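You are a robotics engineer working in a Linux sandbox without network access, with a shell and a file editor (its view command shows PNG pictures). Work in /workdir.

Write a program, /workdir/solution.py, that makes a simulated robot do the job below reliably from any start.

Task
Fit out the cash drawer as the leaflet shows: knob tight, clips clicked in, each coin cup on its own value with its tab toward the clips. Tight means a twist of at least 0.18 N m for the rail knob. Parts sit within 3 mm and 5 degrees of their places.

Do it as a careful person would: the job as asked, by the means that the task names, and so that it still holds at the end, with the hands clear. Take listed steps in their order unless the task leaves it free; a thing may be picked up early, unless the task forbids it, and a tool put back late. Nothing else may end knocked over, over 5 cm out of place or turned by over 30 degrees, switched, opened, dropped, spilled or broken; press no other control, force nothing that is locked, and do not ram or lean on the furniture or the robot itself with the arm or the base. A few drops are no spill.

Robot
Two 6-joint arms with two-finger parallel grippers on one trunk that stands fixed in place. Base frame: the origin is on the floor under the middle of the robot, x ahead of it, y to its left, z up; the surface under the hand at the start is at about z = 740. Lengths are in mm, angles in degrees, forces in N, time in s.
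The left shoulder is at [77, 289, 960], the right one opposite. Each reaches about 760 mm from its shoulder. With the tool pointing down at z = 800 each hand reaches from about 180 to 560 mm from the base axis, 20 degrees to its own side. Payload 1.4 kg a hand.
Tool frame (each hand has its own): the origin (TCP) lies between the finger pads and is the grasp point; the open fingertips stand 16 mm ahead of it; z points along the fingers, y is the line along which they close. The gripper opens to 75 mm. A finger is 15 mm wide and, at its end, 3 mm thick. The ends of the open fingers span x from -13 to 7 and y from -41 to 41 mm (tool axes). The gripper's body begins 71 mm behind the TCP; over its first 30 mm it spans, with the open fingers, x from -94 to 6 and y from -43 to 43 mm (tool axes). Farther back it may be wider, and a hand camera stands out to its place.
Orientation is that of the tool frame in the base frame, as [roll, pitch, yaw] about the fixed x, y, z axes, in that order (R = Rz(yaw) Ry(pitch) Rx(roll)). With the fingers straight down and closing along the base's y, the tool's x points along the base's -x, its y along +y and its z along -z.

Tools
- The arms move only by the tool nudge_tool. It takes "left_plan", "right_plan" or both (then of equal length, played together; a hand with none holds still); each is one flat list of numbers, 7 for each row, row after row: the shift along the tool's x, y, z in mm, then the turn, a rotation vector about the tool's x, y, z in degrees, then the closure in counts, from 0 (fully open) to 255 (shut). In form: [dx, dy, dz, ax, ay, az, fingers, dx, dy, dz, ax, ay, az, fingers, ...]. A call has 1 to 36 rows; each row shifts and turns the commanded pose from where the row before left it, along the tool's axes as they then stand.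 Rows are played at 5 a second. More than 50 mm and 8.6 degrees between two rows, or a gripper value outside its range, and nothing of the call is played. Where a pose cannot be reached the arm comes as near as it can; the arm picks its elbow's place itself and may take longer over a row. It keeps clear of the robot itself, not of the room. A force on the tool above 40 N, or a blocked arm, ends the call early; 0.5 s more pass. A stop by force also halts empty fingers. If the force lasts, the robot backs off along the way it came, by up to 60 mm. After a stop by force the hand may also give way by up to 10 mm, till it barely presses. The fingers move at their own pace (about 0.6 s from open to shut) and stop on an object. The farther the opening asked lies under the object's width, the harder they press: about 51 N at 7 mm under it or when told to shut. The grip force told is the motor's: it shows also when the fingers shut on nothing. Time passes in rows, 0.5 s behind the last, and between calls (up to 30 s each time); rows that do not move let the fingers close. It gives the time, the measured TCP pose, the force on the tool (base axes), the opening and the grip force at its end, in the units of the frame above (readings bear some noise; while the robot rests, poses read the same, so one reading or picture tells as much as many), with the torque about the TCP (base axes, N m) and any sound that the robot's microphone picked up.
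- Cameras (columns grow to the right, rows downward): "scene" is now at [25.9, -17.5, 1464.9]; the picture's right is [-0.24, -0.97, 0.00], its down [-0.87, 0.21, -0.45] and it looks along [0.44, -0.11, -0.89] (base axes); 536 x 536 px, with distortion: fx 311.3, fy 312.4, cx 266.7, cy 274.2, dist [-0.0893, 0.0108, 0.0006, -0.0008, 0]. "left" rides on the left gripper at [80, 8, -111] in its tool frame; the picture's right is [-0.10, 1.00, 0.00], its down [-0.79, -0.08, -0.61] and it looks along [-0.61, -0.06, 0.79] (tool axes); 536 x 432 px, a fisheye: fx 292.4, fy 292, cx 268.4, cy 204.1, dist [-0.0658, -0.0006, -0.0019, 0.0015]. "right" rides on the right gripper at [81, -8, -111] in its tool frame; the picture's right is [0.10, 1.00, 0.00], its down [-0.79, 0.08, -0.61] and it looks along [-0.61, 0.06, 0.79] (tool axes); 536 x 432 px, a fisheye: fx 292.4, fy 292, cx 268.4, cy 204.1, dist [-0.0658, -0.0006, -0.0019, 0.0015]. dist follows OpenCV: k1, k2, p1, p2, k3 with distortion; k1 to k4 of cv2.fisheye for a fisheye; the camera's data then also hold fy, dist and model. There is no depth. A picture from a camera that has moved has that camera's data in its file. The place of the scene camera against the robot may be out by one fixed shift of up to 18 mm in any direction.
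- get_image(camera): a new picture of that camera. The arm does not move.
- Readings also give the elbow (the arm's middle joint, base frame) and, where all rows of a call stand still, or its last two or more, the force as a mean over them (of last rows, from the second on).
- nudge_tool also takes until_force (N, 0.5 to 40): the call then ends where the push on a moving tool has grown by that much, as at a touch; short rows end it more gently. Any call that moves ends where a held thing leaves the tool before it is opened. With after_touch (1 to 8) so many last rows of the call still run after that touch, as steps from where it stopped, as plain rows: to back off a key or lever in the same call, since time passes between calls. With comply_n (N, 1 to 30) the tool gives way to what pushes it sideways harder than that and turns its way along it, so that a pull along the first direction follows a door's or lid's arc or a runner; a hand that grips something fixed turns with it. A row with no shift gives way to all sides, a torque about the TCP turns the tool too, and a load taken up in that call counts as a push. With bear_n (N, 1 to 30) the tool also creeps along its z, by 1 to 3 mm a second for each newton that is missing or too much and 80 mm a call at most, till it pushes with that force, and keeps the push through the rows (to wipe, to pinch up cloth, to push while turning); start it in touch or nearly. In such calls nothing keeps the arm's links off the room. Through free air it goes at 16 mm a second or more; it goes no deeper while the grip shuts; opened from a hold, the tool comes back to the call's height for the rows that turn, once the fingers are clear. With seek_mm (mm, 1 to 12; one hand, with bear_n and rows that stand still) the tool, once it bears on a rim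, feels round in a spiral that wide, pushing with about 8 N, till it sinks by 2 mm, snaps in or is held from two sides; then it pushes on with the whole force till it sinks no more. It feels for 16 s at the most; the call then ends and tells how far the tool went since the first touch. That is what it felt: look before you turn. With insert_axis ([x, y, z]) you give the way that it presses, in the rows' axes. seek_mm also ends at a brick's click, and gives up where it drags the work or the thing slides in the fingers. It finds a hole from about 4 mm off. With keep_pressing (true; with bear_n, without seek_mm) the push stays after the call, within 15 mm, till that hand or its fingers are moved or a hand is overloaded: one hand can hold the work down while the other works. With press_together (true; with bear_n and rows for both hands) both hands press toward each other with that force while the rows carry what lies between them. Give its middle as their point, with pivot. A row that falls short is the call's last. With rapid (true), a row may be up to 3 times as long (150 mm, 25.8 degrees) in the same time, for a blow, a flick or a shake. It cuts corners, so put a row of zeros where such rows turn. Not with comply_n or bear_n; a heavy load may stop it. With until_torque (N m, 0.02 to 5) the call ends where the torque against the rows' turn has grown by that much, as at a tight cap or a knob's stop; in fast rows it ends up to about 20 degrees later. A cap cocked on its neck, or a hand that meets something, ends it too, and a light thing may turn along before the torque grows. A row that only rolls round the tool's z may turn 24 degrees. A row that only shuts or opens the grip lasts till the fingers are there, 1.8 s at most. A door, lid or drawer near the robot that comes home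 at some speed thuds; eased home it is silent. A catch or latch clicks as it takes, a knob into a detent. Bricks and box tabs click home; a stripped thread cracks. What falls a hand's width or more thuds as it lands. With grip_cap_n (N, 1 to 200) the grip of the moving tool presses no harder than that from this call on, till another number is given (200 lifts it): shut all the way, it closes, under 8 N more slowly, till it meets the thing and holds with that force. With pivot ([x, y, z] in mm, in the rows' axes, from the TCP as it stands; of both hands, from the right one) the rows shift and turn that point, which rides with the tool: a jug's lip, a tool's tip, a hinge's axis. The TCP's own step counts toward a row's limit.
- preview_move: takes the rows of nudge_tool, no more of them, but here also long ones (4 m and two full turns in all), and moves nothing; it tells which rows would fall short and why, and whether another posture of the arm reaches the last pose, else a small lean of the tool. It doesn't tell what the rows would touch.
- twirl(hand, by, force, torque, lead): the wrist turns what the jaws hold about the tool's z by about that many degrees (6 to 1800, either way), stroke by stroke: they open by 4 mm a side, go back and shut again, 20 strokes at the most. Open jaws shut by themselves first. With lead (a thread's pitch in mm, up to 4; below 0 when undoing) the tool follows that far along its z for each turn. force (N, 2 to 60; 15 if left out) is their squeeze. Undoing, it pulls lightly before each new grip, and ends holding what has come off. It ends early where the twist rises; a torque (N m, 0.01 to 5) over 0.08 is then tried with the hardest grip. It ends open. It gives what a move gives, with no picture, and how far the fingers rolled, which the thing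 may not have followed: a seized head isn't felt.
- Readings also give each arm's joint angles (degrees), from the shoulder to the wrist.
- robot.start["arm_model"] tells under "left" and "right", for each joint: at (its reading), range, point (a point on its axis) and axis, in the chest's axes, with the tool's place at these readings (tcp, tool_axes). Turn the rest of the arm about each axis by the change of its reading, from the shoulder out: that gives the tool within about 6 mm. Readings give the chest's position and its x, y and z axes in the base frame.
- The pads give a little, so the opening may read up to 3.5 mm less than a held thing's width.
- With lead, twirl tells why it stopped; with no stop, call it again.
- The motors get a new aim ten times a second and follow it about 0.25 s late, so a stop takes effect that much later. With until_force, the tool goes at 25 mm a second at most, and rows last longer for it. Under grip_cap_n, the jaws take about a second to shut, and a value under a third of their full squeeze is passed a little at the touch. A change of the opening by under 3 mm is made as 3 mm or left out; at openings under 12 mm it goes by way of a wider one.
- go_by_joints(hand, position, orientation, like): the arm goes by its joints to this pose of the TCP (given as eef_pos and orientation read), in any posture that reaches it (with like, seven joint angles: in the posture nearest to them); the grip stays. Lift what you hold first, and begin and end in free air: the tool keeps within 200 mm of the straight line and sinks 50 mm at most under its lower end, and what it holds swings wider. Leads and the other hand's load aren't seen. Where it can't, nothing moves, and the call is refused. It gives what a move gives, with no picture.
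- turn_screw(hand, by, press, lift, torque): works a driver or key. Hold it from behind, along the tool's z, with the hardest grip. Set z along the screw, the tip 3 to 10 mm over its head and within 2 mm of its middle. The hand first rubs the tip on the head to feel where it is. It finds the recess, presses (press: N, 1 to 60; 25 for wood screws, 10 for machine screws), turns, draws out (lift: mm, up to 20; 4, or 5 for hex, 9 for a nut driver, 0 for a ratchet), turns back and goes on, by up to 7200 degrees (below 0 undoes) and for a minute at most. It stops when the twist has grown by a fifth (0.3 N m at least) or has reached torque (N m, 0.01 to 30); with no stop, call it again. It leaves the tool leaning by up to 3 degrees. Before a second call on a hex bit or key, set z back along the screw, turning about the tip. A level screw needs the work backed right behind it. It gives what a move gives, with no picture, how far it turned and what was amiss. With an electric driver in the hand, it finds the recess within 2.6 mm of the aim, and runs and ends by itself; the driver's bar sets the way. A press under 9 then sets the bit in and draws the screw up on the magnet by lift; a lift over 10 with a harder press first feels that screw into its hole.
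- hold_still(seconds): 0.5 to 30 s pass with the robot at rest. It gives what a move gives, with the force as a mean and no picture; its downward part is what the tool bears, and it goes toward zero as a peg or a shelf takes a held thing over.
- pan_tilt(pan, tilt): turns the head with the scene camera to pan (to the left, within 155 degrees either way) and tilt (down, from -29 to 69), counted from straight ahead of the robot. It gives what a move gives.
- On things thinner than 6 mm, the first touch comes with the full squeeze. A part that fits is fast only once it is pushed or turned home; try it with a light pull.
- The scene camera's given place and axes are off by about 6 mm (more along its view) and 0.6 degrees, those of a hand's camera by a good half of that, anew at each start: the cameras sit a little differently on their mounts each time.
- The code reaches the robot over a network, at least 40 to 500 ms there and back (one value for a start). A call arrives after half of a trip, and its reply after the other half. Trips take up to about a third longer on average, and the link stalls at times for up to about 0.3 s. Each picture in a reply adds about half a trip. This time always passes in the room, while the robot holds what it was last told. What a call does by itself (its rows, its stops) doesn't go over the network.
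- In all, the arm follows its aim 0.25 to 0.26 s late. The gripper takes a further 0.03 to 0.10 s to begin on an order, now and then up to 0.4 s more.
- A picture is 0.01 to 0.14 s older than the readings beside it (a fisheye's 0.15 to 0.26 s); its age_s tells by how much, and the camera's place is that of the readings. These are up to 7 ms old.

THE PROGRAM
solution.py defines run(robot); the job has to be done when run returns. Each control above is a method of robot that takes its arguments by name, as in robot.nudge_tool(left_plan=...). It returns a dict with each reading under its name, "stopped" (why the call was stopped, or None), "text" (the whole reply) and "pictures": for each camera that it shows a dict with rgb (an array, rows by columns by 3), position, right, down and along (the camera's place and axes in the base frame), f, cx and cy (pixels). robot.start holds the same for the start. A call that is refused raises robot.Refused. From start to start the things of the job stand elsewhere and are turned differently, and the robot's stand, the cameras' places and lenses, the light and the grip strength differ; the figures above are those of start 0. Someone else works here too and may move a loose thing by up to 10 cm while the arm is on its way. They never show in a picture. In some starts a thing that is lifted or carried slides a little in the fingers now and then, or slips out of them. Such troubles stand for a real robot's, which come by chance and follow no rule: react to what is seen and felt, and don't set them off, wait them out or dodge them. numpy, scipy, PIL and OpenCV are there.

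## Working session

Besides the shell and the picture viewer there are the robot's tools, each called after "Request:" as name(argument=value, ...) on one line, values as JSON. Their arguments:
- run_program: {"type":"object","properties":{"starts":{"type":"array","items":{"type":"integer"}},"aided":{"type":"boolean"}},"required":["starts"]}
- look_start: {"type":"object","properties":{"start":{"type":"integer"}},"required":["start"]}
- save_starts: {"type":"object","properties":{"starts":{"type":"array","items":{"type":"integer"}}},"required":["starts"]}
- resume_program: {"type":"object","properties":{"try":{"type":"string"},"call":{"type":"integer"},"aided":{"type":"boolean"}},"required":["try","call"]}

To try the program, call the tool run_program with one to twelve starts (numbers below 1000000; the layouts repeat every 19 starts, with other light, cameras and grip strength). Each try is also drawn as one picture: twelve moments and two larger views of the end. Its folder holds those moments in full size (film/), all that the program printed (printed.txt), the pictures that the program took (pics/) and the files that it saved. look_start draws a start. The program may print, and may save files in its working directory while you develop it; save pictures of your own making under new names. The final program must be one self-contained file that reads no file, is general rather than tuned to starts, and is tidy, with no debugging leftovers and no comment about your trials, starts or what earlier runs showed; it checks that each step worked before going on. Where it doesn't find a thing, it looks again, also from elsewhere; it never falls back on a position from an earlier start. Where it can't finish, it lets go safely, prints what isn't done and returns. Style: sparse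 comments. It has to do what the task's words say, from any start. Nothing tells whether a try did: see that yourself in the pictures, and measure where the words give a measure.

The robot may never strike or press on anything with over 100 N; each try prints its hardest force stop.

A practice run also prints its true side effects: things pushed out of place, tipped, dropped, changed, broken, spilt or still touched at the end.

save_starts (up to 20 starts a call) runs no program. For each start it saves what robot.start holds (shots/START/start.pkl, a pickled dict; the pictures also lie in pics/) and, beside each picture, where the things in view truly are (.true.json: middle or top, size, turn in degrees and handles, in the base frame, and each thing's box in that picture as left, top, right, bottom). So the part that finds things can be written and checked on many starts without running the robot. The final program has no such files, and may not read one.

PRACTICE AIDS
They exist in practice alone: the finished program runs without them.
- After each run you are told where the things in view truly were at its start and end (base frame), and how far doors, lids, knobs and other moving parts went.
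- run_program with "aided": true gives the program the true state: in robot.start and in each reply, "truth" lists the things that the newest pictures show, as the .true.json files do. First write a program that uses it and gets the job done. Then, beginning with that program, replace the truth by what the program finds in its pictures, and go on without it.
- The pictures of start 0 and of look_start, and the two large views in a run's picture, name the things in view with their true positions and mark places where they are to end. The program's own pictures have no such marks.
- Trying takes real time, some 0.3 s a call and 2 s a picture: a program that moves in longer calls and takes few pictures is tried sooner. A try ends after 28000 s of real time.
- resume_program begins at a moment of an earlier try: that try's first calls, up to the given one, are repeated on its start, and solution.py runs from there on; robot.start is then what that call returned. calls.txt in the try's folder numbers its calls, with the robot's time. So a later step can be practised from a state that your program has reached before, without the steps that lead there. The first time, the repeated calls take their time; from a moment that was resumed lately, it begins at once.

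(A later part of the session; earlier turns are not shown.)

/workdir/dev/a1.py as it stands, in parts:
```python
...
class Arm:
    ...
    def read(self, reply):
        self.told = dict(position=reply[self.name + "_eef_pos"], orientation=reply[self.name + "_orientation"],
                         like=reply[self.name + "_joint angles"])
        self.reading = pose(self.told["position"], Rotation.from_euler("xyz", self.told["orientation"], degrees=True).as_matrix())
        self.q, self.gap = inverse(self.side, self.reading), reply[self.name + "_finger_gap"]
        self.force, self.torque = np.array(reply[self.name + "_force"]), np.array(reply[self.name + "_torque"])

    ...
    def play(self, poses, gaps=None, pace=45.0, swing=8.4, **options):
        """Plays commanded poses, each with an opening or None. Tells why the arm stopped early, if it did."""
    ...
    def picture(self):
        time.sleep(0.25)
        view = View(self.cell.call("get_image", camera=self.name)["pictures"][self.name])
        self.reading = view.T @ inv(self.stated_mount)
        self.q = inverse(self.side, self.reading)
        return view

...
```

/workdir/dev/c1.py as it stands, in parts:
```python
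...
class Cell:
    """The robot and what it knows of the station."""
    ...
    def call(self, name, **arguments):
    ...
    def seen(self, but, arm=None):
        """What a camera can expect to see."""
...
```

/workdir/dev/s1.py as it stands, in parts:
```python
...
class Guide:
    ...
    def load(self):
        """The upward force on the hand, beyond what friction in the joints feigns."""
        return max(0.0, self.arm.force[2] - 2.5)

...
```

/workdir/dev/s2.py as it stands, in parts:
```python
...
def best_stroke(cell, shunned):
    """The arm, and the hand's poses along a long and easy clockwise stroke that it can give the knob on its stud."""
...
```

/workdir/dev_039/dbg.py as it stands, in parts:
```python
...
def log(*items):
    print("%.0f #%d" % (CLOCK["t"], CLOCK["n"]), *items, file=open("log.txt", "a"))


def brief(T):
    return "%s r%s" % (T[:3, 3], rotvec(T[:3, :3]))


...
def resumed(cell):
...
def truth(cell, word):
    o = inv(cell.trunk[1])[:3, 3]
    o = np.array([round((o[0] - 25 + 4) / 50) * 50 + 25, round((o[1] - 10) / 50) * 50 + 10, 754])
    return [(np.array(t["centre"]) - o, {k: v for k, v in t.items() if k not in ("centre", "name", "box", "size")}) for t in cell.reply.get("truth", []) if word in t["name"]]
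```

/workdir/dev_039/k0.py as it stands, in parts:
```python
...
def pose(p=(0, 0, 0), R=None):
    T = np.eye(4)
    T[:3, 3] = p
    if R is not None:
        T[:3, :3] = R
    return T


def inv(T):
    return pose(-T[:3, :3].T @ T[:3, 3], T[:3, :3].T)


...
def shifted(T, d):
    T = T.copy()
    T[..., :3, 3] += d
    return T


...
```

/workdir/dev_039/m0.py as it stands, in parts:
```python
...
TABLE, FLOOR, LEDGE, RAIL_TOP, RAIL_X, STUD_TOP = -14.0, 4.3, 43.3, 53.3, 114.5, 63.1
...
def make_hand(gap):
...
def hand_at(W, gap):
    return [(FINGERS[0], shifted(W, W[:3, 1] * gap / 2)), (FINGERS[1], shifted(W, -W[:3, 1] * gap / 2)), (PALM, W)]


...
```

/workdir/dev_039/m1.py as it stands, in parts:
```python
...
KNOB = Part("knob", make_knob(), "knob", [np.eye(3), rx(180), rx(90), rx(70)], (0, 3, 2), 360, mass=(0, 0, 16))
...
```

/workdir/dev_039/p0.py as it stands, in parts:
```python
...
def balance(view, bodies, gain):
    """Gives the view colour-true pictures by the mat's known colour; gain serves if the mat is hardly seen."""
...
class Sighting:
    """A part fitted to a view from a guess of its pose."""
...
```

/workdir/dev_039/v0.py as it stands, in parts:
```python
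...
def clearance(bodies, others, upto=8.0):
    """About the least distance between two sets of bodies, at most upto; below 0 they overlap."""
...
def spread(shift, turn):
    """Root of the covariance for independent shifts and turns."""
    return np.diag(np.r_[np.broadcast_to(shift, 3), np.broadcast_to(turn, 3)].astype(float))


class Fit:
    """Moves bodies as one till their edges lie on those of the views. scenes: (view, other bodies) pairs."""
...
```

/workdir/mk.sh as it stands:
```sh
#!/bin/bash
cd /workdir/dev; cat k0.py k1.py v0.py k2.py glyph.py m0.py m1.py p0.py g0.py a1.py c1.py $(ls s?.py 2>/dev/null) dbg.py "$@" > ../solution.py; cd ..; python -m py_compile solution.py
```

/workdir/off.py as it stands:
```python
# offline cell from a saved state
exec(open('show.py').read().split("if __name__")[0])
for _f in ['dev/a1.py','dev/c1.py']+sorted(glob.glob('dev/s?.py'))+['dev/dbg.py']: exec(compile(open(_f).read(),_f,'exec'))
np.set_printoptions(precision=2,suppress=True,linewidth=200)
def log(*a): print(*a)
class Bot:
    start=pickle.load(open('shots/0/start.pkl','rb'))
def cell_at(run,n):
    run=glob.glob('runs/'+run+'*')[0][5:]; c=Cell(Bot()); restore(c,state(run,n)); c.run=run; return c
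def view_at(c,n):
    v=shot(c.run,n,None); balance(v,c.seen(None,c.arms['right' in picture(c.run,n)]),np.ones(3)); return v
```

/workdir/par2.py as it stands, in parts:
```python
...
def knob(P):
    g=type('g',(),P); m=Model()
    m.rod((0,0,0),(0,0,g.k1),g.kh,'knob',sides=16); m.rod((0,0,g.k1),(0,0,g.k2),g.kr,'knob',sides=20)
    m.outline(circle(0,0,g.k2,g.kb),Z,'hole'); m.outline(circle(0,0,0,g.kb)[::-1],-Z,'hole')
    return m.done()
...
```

```bash
cd /workdir && cat dev/k0.py | sed -n 50,125p; cat dev/g0.py
```

```text
def shifted(T, d):
    T = T.copy()
    T[..., :3, 3] += d
    return T


def unit(v):
    return np.asarray(v, float) / np.linalg.norm(v)


def wrap(a):
    return (a + 180.0) % 360.0 - 180.0


def heading(v):
    return math.degrees(math.atan2(v[1], v[0]))


def gap_between(A, B):
    c = (np.trace(A[:3, :3].T @ B[:3, :3]) - 1) / 2
    return float(np.linalg.norm(A[:3, 3] - B[:3, 3])), math.degrees(math.acos(max(-1, min(1, c))))


def blend(A, B, t):
    return pose(A[:3, 3] + t * (B[:3, 3] - A[:3, 3]), A[:3, :3] @ rot(t * rotvec(A[:3, :3].T @ B[:3, :3])))


def hand_down(yaw=0.0, pitch=0.0, roll=0.0):
    """Fingers down; the camera looks toward yaw, and pitch swings the fingertips that way."""
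    return rz(yaw) @ ry(-pitch) @ rx(roll) @ DOWN


UPPER, FORE, FORE_RISE, WRIST = 264.0, 245.0, 60.0, 74.0
TCP_FROM_WRIST = np.array([44.0, 0.0, 166.3])
LOW = np.array([-140.0, -88, 2, -88, -88, -118])
HIGH = np.array([140.0, 118, 175, 85, 88, 118])


def forward(side, q):
    """q: base yaw, shoulder, elbow, wrist pitch, wrist yaw, roll, alike for both arms."""
    R0 = rz(q[0])
    p = np.array([60.0, 300.0 * side, 960.0]) + R0 @ (20 * X + ry(q[1]) @ (UPPER * Z))
    p = p + R0 @ ry(q[1] + q[2] - 90) @ np.array([FORE, 0, FORE_RISE])
    R = R0 @ ry(q[1] + q[2] + q[3] - 180)
    p = p - R @ (WRIST * Z)
    R = R @ rx(q[4]) @ rz(q[5]) @ DOWN
    return pose(p + R @ TCP_FROM_WRIST, R)


def inverse(side, T):
    """Joint angles for one tool pose or an array of them; the elbow is straight where the arm is too short."""
    R = T[..., :3, :3]
    w = T[..., :3, 3] - R @ TCP_FROM_WRIST - (60.0, 300.0 * side, 960.0)
    yaw = np.arctan2(w[..., 1], w[..., 0])
    c, s = np.cos(yaw)[..., None], np.sin(yaw)[..., None]
    ahead, across = c * R[..., 0, :] + s * R[..., 1, :], c * R[..., 1, :] - s * R[..., 0, :]
    lean = np.arctan2(-ahead[..., 2], -R[..., 2, 2])
    sway, roll = np.arcsin(np.clip(across[..., 2], -1, 1)), np.arctan2(-across[..., 0], across[..., 1])
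    r, h = np.hypot(w[..., 0], w[..., 1]) - 20 + WRIST * np.sin(lean), w[..., 2] + WRIST * np.cos(lean)
    fore = math.hypot(FORE, FORE_RISE)
    c = (r * r + h * h - UPPER ** 2 - fore ** 2) / (2 * UPPER * fore)
    bend = np.arccos(np.clip(c, -1, 1))
    shoulder = np.arctan2(r, h) - np.arctan2(fore * np.sin(bend), UPPER + fore * np.cos(bend))
    elbow = bend + math.atan2(FORE_RISE, FORE)
    return wrap(np.degrees(np.stack([yaw, shoulder, elbow, lean + np.pi - shoulder - elbow, sway, roll], -1)))


def slack(q):
    """Degrees left to the nearest joint limit or to the stretched elbow; below 0 is out of reach."""
    return np.minimum(np.minimum(q - LOW, HIGH - q).min(-1), (q[..., 2] - 23) / 2)


def pinches(kind):
    """Where two fingers can take a part: point, closing axis, width, depths of the tips past the point, cost."""
    if kind == "divider":
        yield from (((x, 0, 19.5), Y, 3.9, (3, -7), abs(x) / 40) for x in (0, 25, -25, 50, -50))
        yield from (((x, 0, 19.5), Z, 39, (0.9,), 1.0) for x in (0, 48, -48))
    elif kind == "rail":
        yield from (((x, 0, 5), Y, 27.8, (3.5, 1.7, 0), abs(x) / 25) for x in range(-90, 91, 15))
        for a in (6, -6, 9, -9, 12, -12):
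            yield from (((x, 0, 5), rx(a) @ Y, 28.2 + abs(a) / 12, (3, 1), 0.3 + abs(a) / 10 + abs(x) / 20) for x in range(-45, 46, 15))
    elif kind == "knob":
        yield from (((0, 0, 19.5), rz(a) @ X, 26, (6, 3), 0.0) for a in range(0, 180, 15))
        yield from (((0, 0, 4.5), rz(a) @ X, 15.6, (3.5,), 0.7) for a in range(0, 180, 30))
        yield (0, 0, 12.9), Z, 25.8, (4,), 1.0
    elif kind == "clip":
        yield (0, 0, 9), Y, 16.9, (6, 3.5, 1), 0.0
        yield from (((-78.3, 0, -40), ry(a) @ X, 9.9, (6, 2, -1), 1.0) for a in range(0, 180, 15))
        yield (-78.3, 0, -40), Y, 20.8, (3, 0.5), 1.6
        yield (0, 0, 4.7), Z, 25.4, (4, 0.5), 1.2
        yield from (((-26.1 - 52.2 * t, 0, 10.3 - 50.3 * t), unit((-50.3, 0, 52.2)), 1.9, (7.4,), 2.4) for t in (0.3, 0.55, 0.75))
    else:
        yield from (((21.4, y, 43), X, 3.5, (8, 4), abs(y) / 30) for y in (0, 7, -7))
        yield (21.4, 0, 42), Y, 31.6, (7, 3), 0.5
        yield from (((x, y, 22), Y, 2.5, (6, 1), 0.5) for x in (0, 7, -7) for y in (33.7, -33.7))
        yield from (((-21.6, y, 22), X, 2.5, (6, 1), 0.5) for y in (0, 16, -16))
        yield from (((0, y, 17), X, 45.6, (5,), 0.6) for y in (0, 24, -24))
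        yield from (((x, y, 14.75), Z, 29.5, (5,), 1.0) for x, y in ((-19, 0), (0, 31), (0, -31)))
        yield from (((x, 0, 14), Y, 69.8, (4,), 2.0) for x in (0, 11, -11))


@functools.cache
def grasps_of(kind):
    """Poses of the hand in a part's frame, with their widths and costs: each pinch from every side and both ways round."""
    rows = []
    for point, axis, width, depths, cost in pinches(kind):
        first = unit(np.cross(axis, Y if abs(axis[1]) < 0.9 else X))
        for angle in np.arange(0, 360, 7.5):
            z = rot(axis * angle) @ first
            for y in (axis, -axis):
                R = np.c_[np.cross(y, z), y, z]
                rows += [(pose(point + z * (depth - 16), R), width, cost + 0.3 * k) for k, depth in enumerate(depths)]
    return [np.array(column) for column in zip(*rows)]


def rough_grasps(thing):
    """Grasps that only bring a lump of a small part between the pads, however the hand stands to its faces."""
    lumps = {"knob": [(KNOB.hulls[0], 40, 0)], "cup": [(thing.part.hulls[0], 62, 0)]}.get(thing.part.kind, [])
    if thing.part is CLIP:
        lumps = [(np.vstack(CLIP.hulls[::2]), 40, 0), (CLIP.hulls[1], 40, 0)]
        lumps += [(np.array([(-26.1 - 52.2 * u, y, 10.3 - 50.3 * u) for u in (t - 0.1, t + 0.1) for y in (6, -6)]), 8, 1.9)
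                  for t in (0.15, 0.35, 0.6)]
    turns = np.array([hand_down(yaw, tilt) @ rz(spin) for tilt in range(4, 53, 6) for yaw in range(0, 360, 15 if tilt > 12 else 45)
                      for spin in range(0, 360, 10)])
    turns = turns[np.abs(turns[:, 2, 1]) < 0.55]
    slant, turns = np.abs(turns[:, 2, 1]), thing.T[:3, :3].T @ turns
    columns = [[np.zeros((0, 4, 4))], [[]], [[]]]
    for lump, widest, wire in lumps:
        local = lump @ turns
        middle, width = (local.min(1) + local.max(1)) / 2, np.ptp(local[..., 1], axis=1)
        for depth in (4, 0):
            for off in (0,) if wire else (0, 3, -3):
                G = np.tile(HERE, (len(turns), 1, 1))
                G[:, :3, :3], G[:, :3, 3] = turns, (turns @ (middle + (off, 0, depth - 16))[..., None])[..., 0]
                for column, value in zip(columns, (G, width + wire, 3 + 2 * slant + abs(off) / 6 - depth / 8 + wire / 3)):
                    column.append(value[width < widest])
    return [np.concatenate(column) for column in columns]


class Hold:
    """One grasp G at one pose T of the part, with the opening and the way by which the fingers come and go."""

    def __init__(self, arm, index, G, width, T, cost, gap=None, way=Z, rough=False):
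        self.arm, self.index, self.G, self.width, self.T, self.W = arm, index, G, width, T, T @ G
        self.cost, self.gap, self.way, self.rough = cost, gap or min(75.0, width + 16), way, rough


def strain(arm, W, press=0.0, steepest=62.0, rise=30.0):
    """Cost of hand poses for an arm that also has to rise from them and press below them; inf if it can't."""
    cost = np.full(W.shape[:-2], np.inf)
    tilt = np.degrees(np.arccos(np.clip(-W[..., 2, 2], -1, 1)))
    fit = tilt < steepest
    joints = np.array([arm.posture.joints(shifted(W[fit], Z * up)) for up in dict.fromkeys((0, -press, rise))])
    least, elbow, wrist = slack(joints).min(0), joints[..., 2].min(0), joints[..., 3].max(0)
    stretch = np.maximum(0, 42 - elbow) ** 2 / 25 + np.maximum(0, 62 - elbow) ** 2 / 600 + np.maximum(0, wrist - 68) ** 2 / 300
    cost[fit] = np.where(least > 2.5, (tilt[fit] / steepest) ** 2 * 1.5 + 1.5 * np.maximum(0, 1 - least / 12)
                         + stretch + np.abs(joints[0, :, 5]) / 300, np.inf)
    return cost


def room(model, T, W, width, others):
    """Cost, opening and way for fingers that are to reach W beside these bodies, or None."""
    own = [(model, T)]
    if clearance(hand_at(W, width + 1.6), own, 1) < 0.1 or clearance(hand_at(W, width), others, 1) < 0.6:
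        return None
    plumb = Z - W[:3, 1] * W[2, 1]
    ways = [unit(plumb), -W[:3, 2]] if plumb @ -W[:3, 2] > 0.3 else [-W[:3, 2]]
    found = []
    for spare in (16, 9):
        gap = min(75.0, max(width + spare, 13.0))
        free = clearance(hand_at(W, gap), others, 5)
        for way in ways if free > 0.6 else ():
            least = 5.0
            for back in (0, 7, 16, 28, 45):
                hand = hand_at(shifted(W, way * back), gap)
                least = clearance(hand, own + others if back else own, least)
                if least < 1.2:
                    break
            else:
                found.append((0.12 * (5 - free) + 0.3 * (5 - least) + 0.02 * (16 - spare), gap, way))
                break
        if found and found[0][0] < 0.3:
            break
    return min(found, key=lambda f: f[0], default=None)


def apart(part, take, put):
    """How near the fingers of two hands come while one takes the part from the other; below 0 they collide."""
    least = 30.0
    for first, second in ((0, 0), (0, 15), (15, 0), (0, 40), (40, 0)):
        one = hand_at(take.G @ pose((0, 0, -first)), take.width + 12 * (second == 0))
        two = hand_at(put.G @ pose((0, 0, -second)), put.width + 16 * (first == 0))
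        least = clearance(one, two, least)
        if least < 5 or clearance(one[2:], two[2:], 20) < 20 or clearance(one[:2] + two[:2], [(part.model, HERE)], 1) < -1:
            return -1.0
    return least


PLACES = np.array([(x, s * y, 0.0) for x in range(-135, 136, 18) for y in range(190, 407, 18) for s in (1, -1)])
MEETINGS = np.array([pose((x, y, z), rz(yaw) @ rx(roll) @ ry(dip)) for dip in range(30, 151, 15) for yaw in range(-40, 41, 20)
                     for roll in range(-40, 41, 20) for x in (320, 390) for y in (0, 70, -70) for z in (900, 960)])


class Leg:
    """A thing's way from one hold to the next: to its goal or only to a stop, by one hand or passed on at a meeting."""

    def __init__(self, take, put, final, meeting=None):
        self.take, self.put, self.final, self.meeting = take, put, final, meeting


class Planner:
    """Finds how a thing gets from where it is to one of some goal poses, each with a fee."""

    def __init__(self, cell, thing, goals, fees=0.0, shunned=()):
        self.cell, self.arms, self.thing, self.part = cell, cell.arms, thing, thing.part
        self.goals, self.fees, self.shunned, self.others, self.rooms = goals, np.array(fees), shunned, cell.standing(thing), {}
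        self.rise, self.press = {"divider": (50, 8), "knob": (20, 8), "clip": (20, 22)}.get(self.part.kind, (30, 6))
        self.relief = Relief([body for body in self.others if body[0].radius < 200 or body[0] in (BOARD, DRAWER)])
        self.G, self.width, self.base = grasps_of(self.part.kind)
        self.exact = np.arange(len(self.G))
        self.firm = np.flatnonzero(self.base < (0.95 if self.part in (CLIP, KNOB) else 99))
        self.rough = self.add(*rough_grasps(thing))
        here = thing.T @ self.G
        for W in shunned:
            near = np.linalg.norm(here[:, :3, 3] - W[:3, 3], axis=1) < 12
            self.base = self.base + 1.5 * (near & (np.einsum("nij,ij->n", here[:, :3, :3], W[:3, :3]) > 2.7))

    def add(self, G, width, base):
        self.G, self.width, self.base = (np.concatenate(pair) for pair in zip((self.G, self.width, self.base), (G, width, base)))
        return np.arange(len(self.G) - len(G), len(self.G))

    def strains(self, poses, among, press=0.0):
        """By arm, grasp and pose; inf also where the fingers plainly stick in the ground."""
        W = np.array(poses)[None] @ self.G[among][:, None]
        rise = self.rise if poses is self.goals or self.thing.at_home else 6
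        costs = np.array([strain(arm, W, press, rise=rise) for arm in self.arms])
        g, k = np.nonzero(np.isfinite(costs).any(0))
        tips = np.array([(x, s, z) for z, x0, x1, _ in FINGER[:3] for x in (x0, x1) for s in (1, -1)])
        tips = tips * np.stack([1 + 0 * g, self.width[among][g] / 2 + 7, 1 + 0 * g], -1)[:, None]
        P = np.einsum("nij,nkj->nki", W[g, k, :3, :3], tips) + W[g, k, None, :3, 3]
        stuck = (self.relief.at(P, True) > P[..., 2]).any(1)
        costs[:, g[stuck], k[stuck]] = np.inf
        return costs

    def hold(self, a, index, T, cost):
        G, width, key = self.G[index], self.width[index], (index, T.tobytes())
        if key not in self.rooms:
            self.rooms[key] = room(self.part.model, T, T @ G, width, self.others)
        if self.rooms[key]:
            extra, gap, way = self.rooms[key]
            free = min(self.arms[a].deck_room(shifted(T @ G, way * back), gap) for back in (0, 30))
            if free > 8:
                return Hold(self.arms[a], index, G, width, T, cost + extra + (28 - free) ** 2 / 60, gap, way, index >= len(self.exact))

    def holds(self, poses, among, press=0.0, fees=0.0, most=120):
        """Holds that work at any of these poses, cheapest first; one for each arm and grasp."""
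        if not len(poses):
            return []
        costs = self.strains(poses, among, press) + self.base[among, None] + fees
        found, known = {}, len(self.rooms)
        for flat in np.argsort(costs, axis=None):
            a, g, k = np.unravel_index(flat, costs.shape)
            if np.isinf(costs[a, g, k]) or len(found) >= most or len(self.rooms) - known > 4000:
                break
            if (a, g) not in found and (hold := self.hold(a, among[g], poses[k], costs[a, g, k])):
                found[a, g] = hold
        return sorted(found.values(), key=lambda h: h.cost)

    def carry(self):
        """The best leg by which one hand takes the thing straight to a goal."""
        first = self.strains([self.thing.T], self.firm) + self.base[self.firm, None]
        usable = np.isfinite(first).any((0, 2))
        among, first = self.firm[usable], first[:, usable]
        last = self.strains(self.goals, among, self.press) + self.fees
        total, best, known = first + last, (np.inf, None), len(self.rooms)
        for flat in np.argsort(total, axis=None)[:20000]:
            a, g, k = np.unravel_index(flat, total.shape)
            if total[a, g, k] >= best[0] - 0.1 or len(self.rooms) - known > (250 if best[1] else 1500):
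                break
            take = self.hold(a, among[g], self.thing.T, first[a, g, 0])
            put = take and self.hold(a, among[g], self.goals[k], last[a, g, k])
            if put and take.cost + put.cost < best[0]:
                best = take.cost + put.cost, Leg(take, put, True)
        return best[1]

    def meeting(self, take, put):
        """Cost and pose of the thing at which one hand can pass it to the other."""
        left, right = (take.G, put.G)[::take.arm.side]
        across = unit(right[:3, 2] - left[:3, 2])
        ahead = left[:3, 2] + right[:3, 2]
        ahead = unit(ahead if np.linalg.norm(ahead) > 0.05 else left[:3, 0])
        frame = pose((left[:3, 3] + right[:3, 3]) / 2, np.c_[ahead, across, np.cross(ahead, across)])
        poses = self.cell.trunk[1] @ MEETINGS @ inv(frame)
        wrists = [(poses @ G @ np.r_[-TCP_FROM_WRIST, 1])[:, 1] for G in (left, right)]
        costs = np.where(wrists[0] - wrists[1] > 150, np.abs(MEETINGS[:, 1, 3]) / 300, np.inf)
        for T in self.shunned:
            costs += 3 * (np.linalg.norm(poses[:, :3] - T[:3], axis=1) @ (60, 60, 60, 1) < 150)
        for hold in (take, put):
            for back in (0, 50):
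                fit = np.isfinite(costs)
                costs[fit] += strain(hold.arm, poses[fit] @ hold.G @ pose((0, 0, -back)), 0, 100, 0) / 2
        for k in np.argsort(costs)[:6]:
            hands = [body for hold in (take, put) for body in hand_at(poses[k] @ hold.G @ pose((0, 0, -20)), 40)]
            if np.isfinite(costs[k]) and clearance(hands + [(self.part.model, poses[k])], self.others, 15) >= 15:
                return costs[k], poses[k]
        return np.inf, None

    def pass_on(self, takes, puts):
        """The best leg that takes the thing with one hand and puts it with the other."""
        pairs = []
        for take in takes:
            for put in puts:
                angle = math.degrees(math.acos(np.clip(take.G[:3, 2] @ put.G[:3, 2], -1, 1)))
                span = np.linalg.norm(apply(take.G, 12 * Z) - apply(put.G, 12 * Z))
                if take.arm is not put.arm and angle > 50 and span > 12:
                    pairs.append((take.cost + put.cost + ((angle - 100) / 60) ** 2 + 20 / span, take, put))
        best, met = (np.inf, None), 0
        for hope, take, put in sorted(pairs, key=lambda p: p[0])[:1200]:
            if hope >= best[0] - 1.5 or met > (20 if best[1] else 100):
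                break
            if (tips := apart(self.part, take, put)) > 0:
                met += 1
                cost, M = self.meeting(take, put)
                if (cost := hope + cost + 0.05 * (30 - tips)) < best[0]:
                    best = cost, Leg(take, put, True, M)
        return best[1]

    def stops(self):
        """Poses in which the thing can be set down on a free part of the mat, with a fee for each."""
        poses, fees = HOMES[RAIL] * (self.part is RAIL), [0] * (self.part is RAIL)
        for rest, fee in self.part.stands:
            P = self.part.model.corners @ rest.T
            low, high, hull = P.min(0), P.max(0), cv2.convexHull(P[:, :2].astype(np.float32))
            foot = np.array([(x, y, low[2]) for x in np.arange(low[0] - 10, high[0] + 14, 5) for y in np.arange(low[1] - 10, high[1] + 14, 5)
                             if cv2.pointPolygonTest(hull, (x, y), True) > -11])
            for yaw in range(0, 360, 20):
                T = pose(R=rz(yaw)) @ pose(-np.r_[(low + high)[:2] / 2, low[2]])
                free = np.flatnonzero((self.relief.at(PLACES[:, None] + apply(T, foot)) == 0).all(1))
                free = free[::1 + len(free) // 16]
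                poses += [shifted(T @ pose(R=rest), p) for p in PLACES[free]]
                fees += [fee] * len(free)
        return poses, np.array(fees)

    def by_way_of(self, takes, stops, fees, onward):
        """The first leg of the best way that sets the thing down, to be taken up anew by one of the onward holds."""
        if not (stops and takes and onward):
            return None
        legs, tipped = [], np.array(stops)[:, 2, :3] @ self.thing.T[2, :3] < 0.8
        for holds in (takes, onward):
            arms = [self.arms.index(h.arm) for h in holds]
            costs = self.strains(stops, np.array([h.index for h in holds]), 3)[arms, np.arange(len(holds))]
            costs += 4 * np.outer([h.rough for h in holds], tipped)
            legs.append((holds, arms, costs, costs + np.array([h.cost for h in holds])[:, None]))
        fees = fees + np.zeros(len(stops))
        hope, best, known = legs[0][3].min(0) + legs[1][3].min(0) + fees, (np.inf, None), len(self.rooms)
        for k in np.argsort(hope):
            if hope[k] >= best[0] - 0.2 or len(self.rooms) - known > (200 if best[1] else 1200):
                break
            pairs = []
            for holds, arms, costs, totals in legs:
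                order = [i for i in np.argsort(totals[:, k])[:12] if np.isfinite(totals[i, k])]
                tried = ((holds[i], self.hold(arms[i], holds[i].index, stops[k], costs[i, k])) for i in order)
                pairs.append(next((pair for pair in tried if pair[1]), None))
            if all(pairs) and (cost := sum(h.cost for pair in pairs for h in pair) + fees[k]) < best[0]:
                best = cost, Leg(*pairs[0], False)
        return best[1]

    def givers(self, puts):
        """Holds from which the other hand is likely to get the thing for one of these."""
        found = []
        for arm in self.arms:
            for put in [put for put in puts if put.arm is not arm][:1]:
                G = self.G[self.exact]
                span = np.linalg.norm((G @ (0, 0, 12, 1))[:, :3] - apply(put.G, 12 * Z), axis=1)
                for index in np.flatnonzero((span > 60) & (np.abs(G[:, :3, 2] @ put.G[:3, 1]) > 0.99))[::3]:
                    found.append(Hold(arm, index, G[index], self.width[index], HERE, self.base[index] + put.cost + 2.5))
        return found

    def plan(self, arm=None, afresh=False):
        """The next leg, or None. arm is the one that holds the thing, if any; afresh asks for a stop and a new grasp."""
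        if arm:
            among = self.add([inv(arm.grip)], [arm.width + 2.5], [0.0])
            takes = [Hold(arm, among[0], self.G[-1], self.width[-1], self.thing.T, 0.0)]
            puts = self.holds(self.goals, among, self.press, self.fees) if not afresh else []
            leg = next((Leg(takes[0], put, True) for put in puts if put.arm is arm), None)
        else:
            leg = self.carry()
        if leg:
            return leg
        takes = takes if arm else self.holds([self.thing.T], self.exact)
        firsts = sorted(takes + ([] if arm else self.holds([self.thing.T], self.rough, most=60)), key=lambda h: h.cost)[:60]
        puts = self.holds(self.goals, self.firm, self.press, self.fees, 60)
        if self.part is CLIP and not afresh:
            leg = self.by_way_of([h for h in takes if self.base[h.index] < 0.95], self.cell.free_sockets(), 0.0, puts)
        if self.part.kind != "cup" and not afresh:
            leg = leg or self.pass_on(takes, puts)
        if leg:
            return leg
        stops, fees = self.stops()
        return (self.by_way_of(firsts, stops, fees, puts + self.givers(puts))
                or self.pass_on(takes, self.holds(self.goals, self.firm, self.press, self.fees, 300))
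                or self.by_way_of(firsts, stops, fees, self.holds(stops[:40:4], self.exact, most=200)))
```

```bash
cd /workdir && ls -d runs/040*; cat runs/040*/log.txt | sed -E 's/like \[[^]]*\]//' | cut -c1-230; for s in 29 48 22 25 32 38 39 40 42 43 52 53; do echo "$s: $(grep -E ' stroke ' runs/041_start$s/log.txt | head -3 | sed -E 's/.*\[(.*)\]/\1/' | awk '{printf "(%s %s %s | %s %s) ", $1,$2,$3,$4,$5}') n=$(grep -c ' stroke ' runs/041_start$s/log.txt) astray $(grep -c astray runs/041_start$s/log.txt)"; done
```

```text
runs/040_start29
0 #174 start q [-34.1  59.8  43.7  64.8  30.5  79.6]  W [111.4  -4.1  89. ] true-model [ 1.2  1.6  0.9 -0.5 -0.2 -0.1] sup 0.76 aim-read [ 1.4 -0.9 -0.5] F [-4.7  3.4 -2.4] M [-0.3  0.1 -0.1] gap 38.9
264 #176 closed q [-34.   59.8  43.5  65.1  30.5  79.5]  W [111.3  -3.4  89.7] true-model [ 1.   1.2  1.2 -0.5 -0.2 -0.1] sup 0.76 aim-read [ 1.5 -1.7 -1.1] F [-6.4  5.5 -0.3] M [ 0.1 -0.4  0.2] gap 24.1
266 #178 grip 4 q [-32.6  45.6  70.6  35.4  23.1  43.8]  W [113.3  -2.4  91.5] true-model [ 2.7 -2.5  2.7 -0.6 -0.1 -0.1] sup 0.79 aim-read [-4.   1.3 -5.4] F [ 6.3 -5.1  4.9] M [0.9 1.3 0.2] gap 24.1
268 #180 grip 8 q [-29.7  39.9  81.8  21.2   7.1  11.6]  W [111.4  -2.1  91.4] true-model [ 2.7 -3.7  2.8 -0.4  0.2 -0.3] sup 0.80 aim-read [-2.   3.7 -5.4] F [ 2.9 -3.8  6.9] M [1.2 2.5 1.1] gap 24.1
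270 #182 grip 12 q [-26.3  40.8  80.2  23.  -10.3 -19.3]  W [113.2   0.6  91.6] true-model [ 1.6 -3.1  2.8 -0.2 -0.1 -0.1] sup 0.75 aim-read [-2.4  3.3 -5.6] F [ 1.6 -0.9  2.9] M [-0.3  0.   0.5] gap 24.1
272 #184 grip 16 q [-23.9  48.   66.2  40.6 -24.6 -52.4]  W [113.3   0.4  91.8] true-model [ 0.5 -3.4  2.4 -0.3 -0.3 -0. ] sup 0.73 aim-read [ 0.   4.7 -5.6] F [-8.9  2.7  1.5] M [0.2 0.5 0.7] gap 24.1
274 #186 grip 19 q [-22.8  59.4  44.4  63.4 -31.2 -80.7]  W [115.2  -2.1  92.7] true-model [-2.3 -2.   1.  -0.3 -0.1 -0.2] sup 0.71 aim-read [ 0.3  7.1 -6.7] F [-7.5  2.3 10.9] M [0.7 2.4 0.6] gap 24.0
276 #188 open q [-23.   60.2  43.3  64.6 -29.1 -80.8]  W [115.6   2.8  89.4] true-model [-1.5 -0.5  0.5  0.1 -0.2 -0.1] sup 0.71 aim-read [-0.3  2.3 -3.1] F [-8.9  4.2 -0.2] M [-0.4  0.1 -0.2] gap 43.9
278 #190 back 16 q [-23.6  49.   65.2  41.9 -24.2 -53.7]  W [113.9   4.5  87.4] true-model [ 7.2 -2.4  6.7 -0.4 -1.1  0.1] sup 0.74 aim-read [-0.7  0.6 -0.8] F [ 6.8 -1.8  0.7] M [-0.1  0.4 -0.3] gap 43.9
280 #192 back 12 q [-26.1  41.6  79.9  24.1 -10.3 -20.1]  W [110.6   4.4  85.1] true-model [ 2.3 -0.8  1.  -0.1 -0.   0.1] sup 0.75 aim-read [ 0.1 -0.5  1.7] F [ 6.5 -2.1 -0.3] M [ 0.5  0.5 -0.4] gap 43.9
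282 #194 back 8 q [-29.6  40.6  81.3  22.3   7.1  10.7]  W [110.4   1.2  87.6] true-model [ 3.3 -0.5  1.4 -0.2  0.   0. ] sup 0.78 aim-read [-1.2  0.3 -1.1] F [-4.6  3.3 -1.1] M [-0.2 -0.4 -0.6] gap 43.9
284 #196 back 4 q [-32.4  45.5  71.2  35.5  22.4  43.3]  W [110.   -0.7  88.4] true-model [ 4.1  0.1  1.5 -0.4  0.1 -0. ] sup 0.78 aim-read [-0.8 -0.5 -2. ] F [-7.1  4.5  0.9] M [-0.5  0.2 -0.6] gap 43.9
286 #198 back 0 q [-33.8  60.   43.6  64.9  29.9  79.1]  W [111.1  -3.2  87.5] true-model [-0.6  3.3 -2.4 -0.1  0.4 -0. ] sup 0.76 aim-read [-0.4 -0.3 -1. ] F [-9.4  7.1 -1.1] M [-0.5 -0.2 -0.5] gap 43.9
29: (-6. 7.7 -9.4 | 2.9 1.8)  n=1 astray 0
48: (-4.5 5.1 -5.6 | 2.1 1.5) (2.1 -0.7 -0.1 | -0.3 -0.3) (2.1 -0.2 0.2 | 0. -0.2)  n=26 astray 5
22: (0.7 0.2 1.7 | -0.1 -0.3) (-0.7 0.7 0.9 | 0.3 0.1) (-0.2 0.1 1.6 | 0.5 -0.2)  n=18 astray 0
25: (0.3 0.3 1. | 0.1 -0.2) (1.8 -0.9 1.5 | -0.3 -0.5) (1.5 -0.8 0.6 | -0.3 -0.8)  n=15 astray 2
32: (0.9 0.2 0.4 | 0.3 -0.3) (2.4 -1.1 1. | -0.3 -0.4) (2.3 -0.4 -0.4 | -0.1 -0.4)  n=15 astray 0
38: (0.2 -0.1 0.5 | -0.1 -0.4) (0.5 -0.8 1.5 | -0.2 -0.3) (0.1 -0. 0.5 | -0.2 -0.1)  n=15 astray 0
39: (-0.7 1.4 1.7 | 0.5 0.1) (0. 0.1 1.3 | -0.1 -0.1) (-0.1 0.8 0.6 | 0.1 -0.2)  n=15 astray 1
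40: (0.2 2. 0.5 | 0.5 0.2) (0.8 0.3 0.9 | 0.5 0.1) (1.2 0.2 1. | 0.5 -0.1)  n=26 astray 0
42: (-0.5 -0. 0.1 | 0.1 0.3) (-0.1 -0.1 0.7 | -0.3 0.1) (0.6 -0.1 0.9 | -0. -0.1)  n=22 astray 5
43: (0.4 -0.6 0.1 | 0. -0.3) (0.6 -0.1 0.1 | -0.1 -0.) (-0.1 -0.3 -0.3 | -0.1 -0.2)  n=22 astray 1
52: (-0.1 -1. 1.3 | -0.2 0.2) (-0.2 -1.1 0.1 | -0.2 0.2) (-1.2 -1.1 -1.5 | -0.1 0.3)  n=22 astray 0
53: (0.7 -1.8 3.2 | -0.8 0.1) (1.1 -0.3 0.9 | -0.3 -0.1) (0.7 -0.6 0.7 | -0.2 -0.1)  n=18 astray 2
```

```bash
cd /workdir && python - <<'E'
from PIL import Image
import glob
fs=[glob.glob('runs/041_start29/film/08_*')[0],glob.glob('runs/041_start29/film/09_*')[0]]
ims=[Image.open(f) for f in fs]
print([i.size for i in ims])
W=sum(i.width for i in ims); m=Image.new('RGB',(W,ims[0].height)); x=0
for i in ims: m.paste(i,(x,0)); x+=i.width
m.save('v/k29.png')
E
python - <<'E'
exec(open('/workdir/off.py').read())
for r in ('041_start29','041_start48','041_start53','041_start40','041_start43'):
    c=cell_at(r,150); print(r,brief(c.fixed[2][1]), inv(c.trunk[1])[:3,3])
E
cat dev/m0.py | sed -n '/LEAFLET/,+3p;/def make_hand/,+16p'
```

```text
[(640, 400), (640, 400)]
041_start29 [218.91 -58.05 -14.  ] r[0.02 0.63 0.74] [427.15  64.81 754.  ]
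041_start48 [218.59 -57.93 -14.  ] r[0.02 0.83 0.71] [420.88  55.89 754.  ]
041_start53 [262.48  -1.76 -14.  ] r[0.   0.07 6.27] [422.87  19.57 754.  ]
041_start40 [244.71 -65.65 -14.  ] r[-0.01  0.27 -1.13] [462.2    3.15 754.  ]
041_start43 [286.76  35.4  -14.  ] r[-0.03  1.01 -0.86] [469.55  14.87 754.  ]
def make_hand(gap):
    m = Model()
    for s in (1, -1):
        cuts = [[(x, s * (gap / 2 + y), z) for x, y in ((x0, 0.9), (x1, 0.9), (x1, t), (x0, t))] for z, x0, x1, t in FINGER]
        for lower, upper in zip(cuts, cuts[1:]):
            m.loft(lower, upper, "hand")
    m.box(-94, 14, -gap / 2 - 26, gap / 2 + 26, -80, -57, "hand", False).box(-94, 8, -54, 54, -105, -70, "hand", False)
    return m.box(-80, -8, -36, 36, -230, -100, "hand", False).done()


def make_finger(side):
    m = Model()
    cuts = [[(x, side * y, z) for x, y in ((x0, 0), (x1, 0), (x1, t), (x0, t))] for z, x0, x1, t in FINGER]
    for lower, upper in zip(cuts, cuts[1:]):
        m.loft(lower, upper, "hand")
    return m.done()

BOARD, DRAWER, LEAFLET = make_board(), make_drawer(), make_leaflet()
DECK = Model().box(-140, 158, -405, 405, 792, 855, "hand").done(12)
TRUNK = Model().rod((0, 0, 600), (0, 0, 1500), 75, "hand", 8).box(-148, 166, -413, 413, 784, 863, "hand").done(12)
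HERE = np.eye(4)
```

View /workdir/v/k29.png

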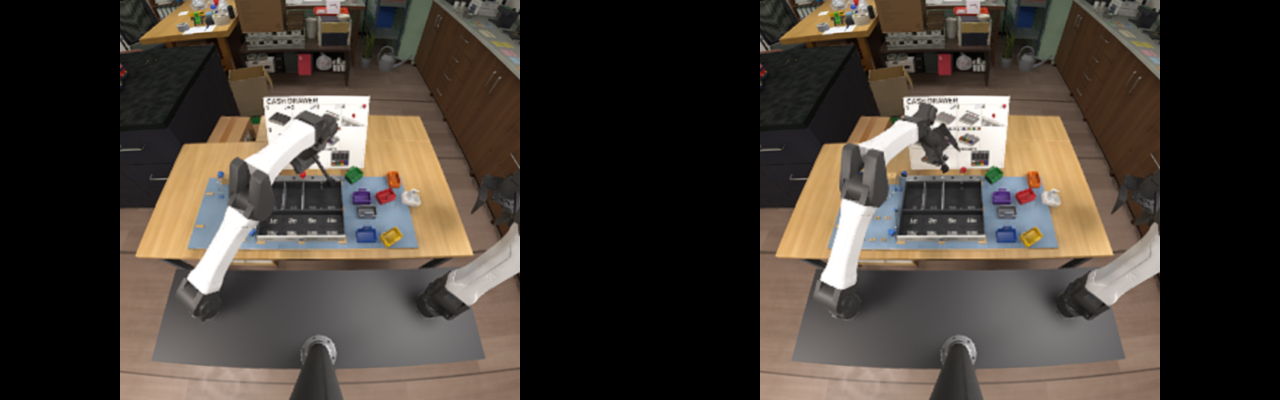

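```bash
cd /workdir && grep -n -A6 "def make_leaflet" dev/m0.py; grep -n -A14 "def hand_at" dev/*.py | cut -c1-170; grep -n "FINGER =" dev/m0.py
```

```text
89:def make_leaflet():
90-    foot = np.array([(0, -210, 0), (0, 210, 0), (3, 210, 0), (3, -210, 0)], float)
91-    return Model().loft(foot, foot + (142, 0, 266), "paper").done(10)
92-
93-
94-FINGER = ((16, -6.5, 5.05, 3.9), (-14, -28.5, 7.55, 7.4), (-52.5, -47.5, 10.75, 19.9), (-62, -58, 11.55, 22))
95-
dev/m0.py:126:def hand_at(W, gap):
dev/m0.py-127-    return [(FINGERS[0], shifted(W, W[:3, 1] * gap / 2)), (FINGERS[1], shifted(W, -W[:3, 1] * gap / 2)), (PALM, W)]
dev/m0.py-128-
dev/m0.py-129-
dev/m0.py-130-BOARD, DRAWER, LEAFLET = make_board(), make_drawer(), make_leaflet()
dev/m0.py-131-DECK = Model().box(-140, 158, -405, 405, 792, 855, "hand").done(12)
dev/m0.py-132-TRUNK = Model().rod((0, 0, 600), (0, 0, 1500), 75, "hand", 8).box(-148, 166, -413, 413, 784, 863, "hand").done(12)
dev/m0.py-133-HERE = np.eye(4)
94:FINGER = ((16, -6.5, 5.05, 3.9), (-14, -28.5, 7.55, 7.4), (-52.5, -47.5, 10.75, 19.9), (-62, -58, 11.55, 22))
```

```bash
cd /workdir && sed -n 114,126p dev/m0.py; python - <<'E'
exec(open('/workdir/off.py').read())
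for r,n in (('041_start29',138),('041_start48',135),('041_start53',158),('041_start22',142),('041_start40',153),('041_start42',145),('041_start52',142)):
    c=cell_at(r,n); arm,W=best_stroke(c,[])
    print(r,arm.name,'tilt',round(np.degrees(np.arccos(-W[0][2,2]))),'leaflet',[round(clearance(hand_at(shifted(U,Z*6),25),[c.fixed[2]],150)) for U in W[::2]]+[round(clearance(hand_at(shifted(W[-1],Z*6),25),[c.fixed[2]],150))],'cam z',round((W[-1]@arm.mount)[2,3]), 'cam end',(W[-1]@arm.mount)[:3,3], 'cam start',(W[0]@arm.mount)[:3,3])
E
```

```text
def make_palm():
    """Body, camera and wrist, with some room to spare."""
    m = Model().box(-96, 11, -46, 46, -102, -66, "hand").box(-10, 85, -17, 17, -134, -116, "hand")
    m.rod((88, -21, -121), (88, 21, -121), 18, "hand", 8).rod((-44, 0, -100), (-44, 0, -150), 36, "hand", 8)
    return m.rod((-44, 0, -150), (-44, 0, -215), 60, "hand", 8).done(8)


FINGERS, PALM = (make_finger(1), make_finger(-1)), make_palm()


def hand_at(W, gap):
041_start29 left tilt 38 leaflet [97, 103, 114, 125, 113, 102, 95, 92, 93, 84, 73] cam z 122 cam end [154.54 134.24 122.18] cam start [ 16.13 -99.73 122.18]
041_start48 left tilt 38 leaflet [96, 103, 114, 126, 113, 102, 95, 91, 92, 84, 73] cam z 120 cam end [154.6  134.26 120.35] cam start [ 16.06 -99.72 120.35]
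041_start53 left tilt 45 leaflet [132, 148, 150, 134, 123, 119, 122, 105, 98, 98] cam z 105 cam end [137.23 146.96 105.26] cam start [-15.3  -72.57 105.26]
041_start22 right tilt 30 leaflet [106, 102, 95, 106, 113, 123, 112, 100, 106, 106] cam z 138 cam end [ -1.35  63.99 137.74] cam start [ 135.4  -130.68  137.74]
041_start40 left tilt 45 leaflet [129, 143, 132, 119, 110, 110, 110] cam z 102 cam end [ 77.82 144.53 101.81] cam start [-31.23 -31.61 101.81]
041_start42 right tilt 30 leaflet [130, 124, 125, 133, 146, 133, 132, 129] cam z 135 cam end [  0.89  44.47 134.64] cam start [  98.83 -121.    134.64]
041_start52 right tilt 45 leaflet [129, 141, 135, 140, 150, 150, 150, 150] cam z 100 cam end [-30.34  36.26 100.48] cam start [ 114.36 -149.31  100.48]
```

```bash
cd /workdir && cat > dev/e15.py <<'E'


def probe(cell, arm, tag):
    view = arm.picture()
    W = arm.W
    view.T = W @ arm.mount
    marks = cell.fixed[:2] + [t.body for t in cell.things if t.done and t.part is not KNOB]
    others = [(make_hand(round(arm.gap)), W), cell.knob.body]
    root = spread((6, 6, 6), (2, 2, 2))
    f = Fit([(view, others)], marks, W[:3, 3], root, starts=12)
    view.T = inv(f.move) @ view.T
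    balance(view, cell.seen(None, arm), np.ones(3))
    s = Sighting(view, KNOB, pose((RAIL_X, 0, 61)), marks + [(make_hand(round(arm.gap)), inv(f.move) @ W)], spread((4, 4, 4), 5))
    log(tag, "q", arm.q, "W", W[:3, 3], "true-model", -(root @ f.z), "sup %.2f" % f.support, "aim-read", arm.aim[:3, 3] - arm.reading[:3, 3], "F", arm.force, "gap", arm.gap, "knob", s, truth(cell, "knob"), truth(cell, "clip rail")[:1])


def run(robot):
    cell = Cell(robot)
    resumed(cell)
    arm = cell.arms[0]
    arm.aim = pickle.load(open("/workdir/runs/%s/state/%s.pkl" % tuple(open("/workdir/resume.txt").read().split()), "rb"))["arms"][0][0]["aim"]
    probe(cell, arm, "end")
    cell.call("get_image", camera="scene")
    arm.play([arm.reading])
    probe(cell, arm, "relaxed")
    arm.play([arm.aim], [50])
    probe(cell, arm, "open")
E
./mk.sh e15.py && echo "041_start29 146" > resume.txt
```

```text
(no output)
```

Request:
resume_program(try="041_start29", call=146, aided=true)

```text
start 29: the program ran to its end; ended at 249 s after 6 calls; force stops 0; side effects: none; picture: runs/042_start29/film.png
truly, at the start (base frame, mm): note divider middle [340.0, 275.0, 774.0], turned -90.0 degrees; note divider middle [340.0, 315.0, 774.0], turned -90.0 degrees; note divider middle [340.0, 355.0, 774.0], turned -90.0 degrees; clip rail middle [425.0, 460.0, 767.0], turned 0.0 degrees; coin cup middle [461.0, -381.0, 778.0], turned -95.0 degrees; coin cup middle [402.0, -189.0, 780.0], turned 89.0 degrees; coin cup middle [473.0, -274.0, 780.0], turned 111.0 degrees; coin cup middle [305.0, -175.0, 780.0], turned -90.0 degrees; coin cup middle [558.0, -324.0, 780.0], turned 1.0 degrees; coin cup middle [580.0, -155.0, 780.0], turned -52.0 degrees; coin cup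 middle [298.0, -266.0, 780.0], turned 119.0 degrees; coin cup middle [465.0, -175.0, 780.0], turned -90.0 degrees; rail knob middle [335.0, 405.0, 767.0], turned -90.0 degrees; note clip middle [525.0, 404.0, 787.0], turned -90.0 degrees; note clip middle [564.0, 239.0, 760.0], turned -74.0 degrees; note clip middle [479.0, 294.0, 764.0], turned 135.0 degrees
truly, at the end (base frame, mm): note divider middle [465.0, -15.0, 778.0], turned -90.0 degrees; note divider middle [465.0, 60.0, 778.0], turned -90.0 degrees; note divider middle [465.0, 135.0, 778.0], turned -90.0 degrees; clip rail middle [540.0, 60.0, 803.0], turned -90.0 degrees; coin cup middle [461.0, -382.0, 777.0], turned -94.0 degrees; coin cup middle [402.0, -189.0, 780.0], turned 89.0 degrees; coin cup middle [473.0, -274.0, 780.0], turned 111.0 degrees; coin cup middle [305.0, -175.0, 780.0], turned -90.0 degrees; coin cup middle [558.0, -324.0, 780.0], turned 1.0 degrees; coin cup middle [580.0, -155.0, 780.0], turned -52.0 degrees; coin cup middle [298.0, -266.0, 780.0], turned 119.0 degrees; coin cup middle [465.0, -175.0, 780.0], turned -90.0 degrees; rail knob middle [624.0, 7.0, 752.0], turned -2.0 degrees; note clip middle [564.0, 239.0, 760.0], turned -74.0 degrees; note clip middle [365.0, 246.0, 764.0], turned 176.0 degrees; cash drawer insert middle [423.0, 60.0, 786.0], turned -90.0 degrees
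```

```bash
cd /workdir && cat runs/042_start29/log.txt | cut -c1-520; ls runs/042_start29/pics | head -20
```

```text
0 #147 end q [-20.4  58.9  48.1  60.7 -38.3 -82.7] W [117.1  -0.4  88.6] true-model [-2.6 -0.4  0.8 -0.4 -0.1  0.1] sup 0.68 aim-read [-1.3  6.4 -5.1] F [-7.7  2.   8.1] gap 24.3 knob <0.78 sup0.67 n79 col0.86 bl0.18 sh1.00 [114.5  -4.5  65. ] r[-3.  -1.1 -0.3]> [(array([113.,  -5.,  77.]), {'yaw': 44.0, 'tilt': 2, 'foot_top_z': [818.0, 845.0]})] [(array([115.,   0.,  49.]), {'yaw': -90.0, 'tilt': 0, 'foot_top_z': [798.0, 808.0]})]
246 #150 relaxed q [-20.4  59.   47.7  60.7 -38.1 -82.4] W [118.5  -0.7  89.9] true-model [-1.8  0.8  1.3  0.1 -0.2  0.1] sup 0.68 aim-read [-1.4  0.4 -1.5] F [-9.5  2.7 -0.9] gap 24.3 knob <0.75 sup0.64 n79 col0.85 bl0.18 sh1.00 [116.6  -3.8  66.4] r[-2.  -1.1 -0.1]> [(array([116.,  -5.,  78.]), {'yaw': 44.0, 'tilt': 2, 'foot_top_z': [819.0, 846.0]})] [(array([115.,   0.,  49.]), {'yaw': -90.0, 'tilt': 0, 'foot_top_z': [798.0, 808.0]})]
248 #152 open q [-20.4  59.1  48.2  60.3 -38.2 -82.4] W [118.1  -0.1  87. ] true-model [-2.3  0.2 -0.2  0.1 -0.1  0. ] sup 0.69 aim-read [-1.  -0.3  1.5] F [ 9.3 -2.6 -0.8] gap 50.3 knob <-0.30 sup0.25 n65 col-0.09 bl0.50 sh1.00 [110.4  -1.3  63.5] r[1.5 0.1 0.2]> [(array([198., -53.,  -2.]), {'yaw': -2.0, 'tilt': 90, 'foot_top_z': [736.0, 769.0]})] [(array([115.,   0.,  49.]), {'yaw': -90.0, 'tilt': 0, 'foot_top_z': [798.0, 808.0]})]
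174_left.json
174_left.png
175_scene.json
175_scene.png
177_left.json
177_left.png
179_left.json
179_left.png
```

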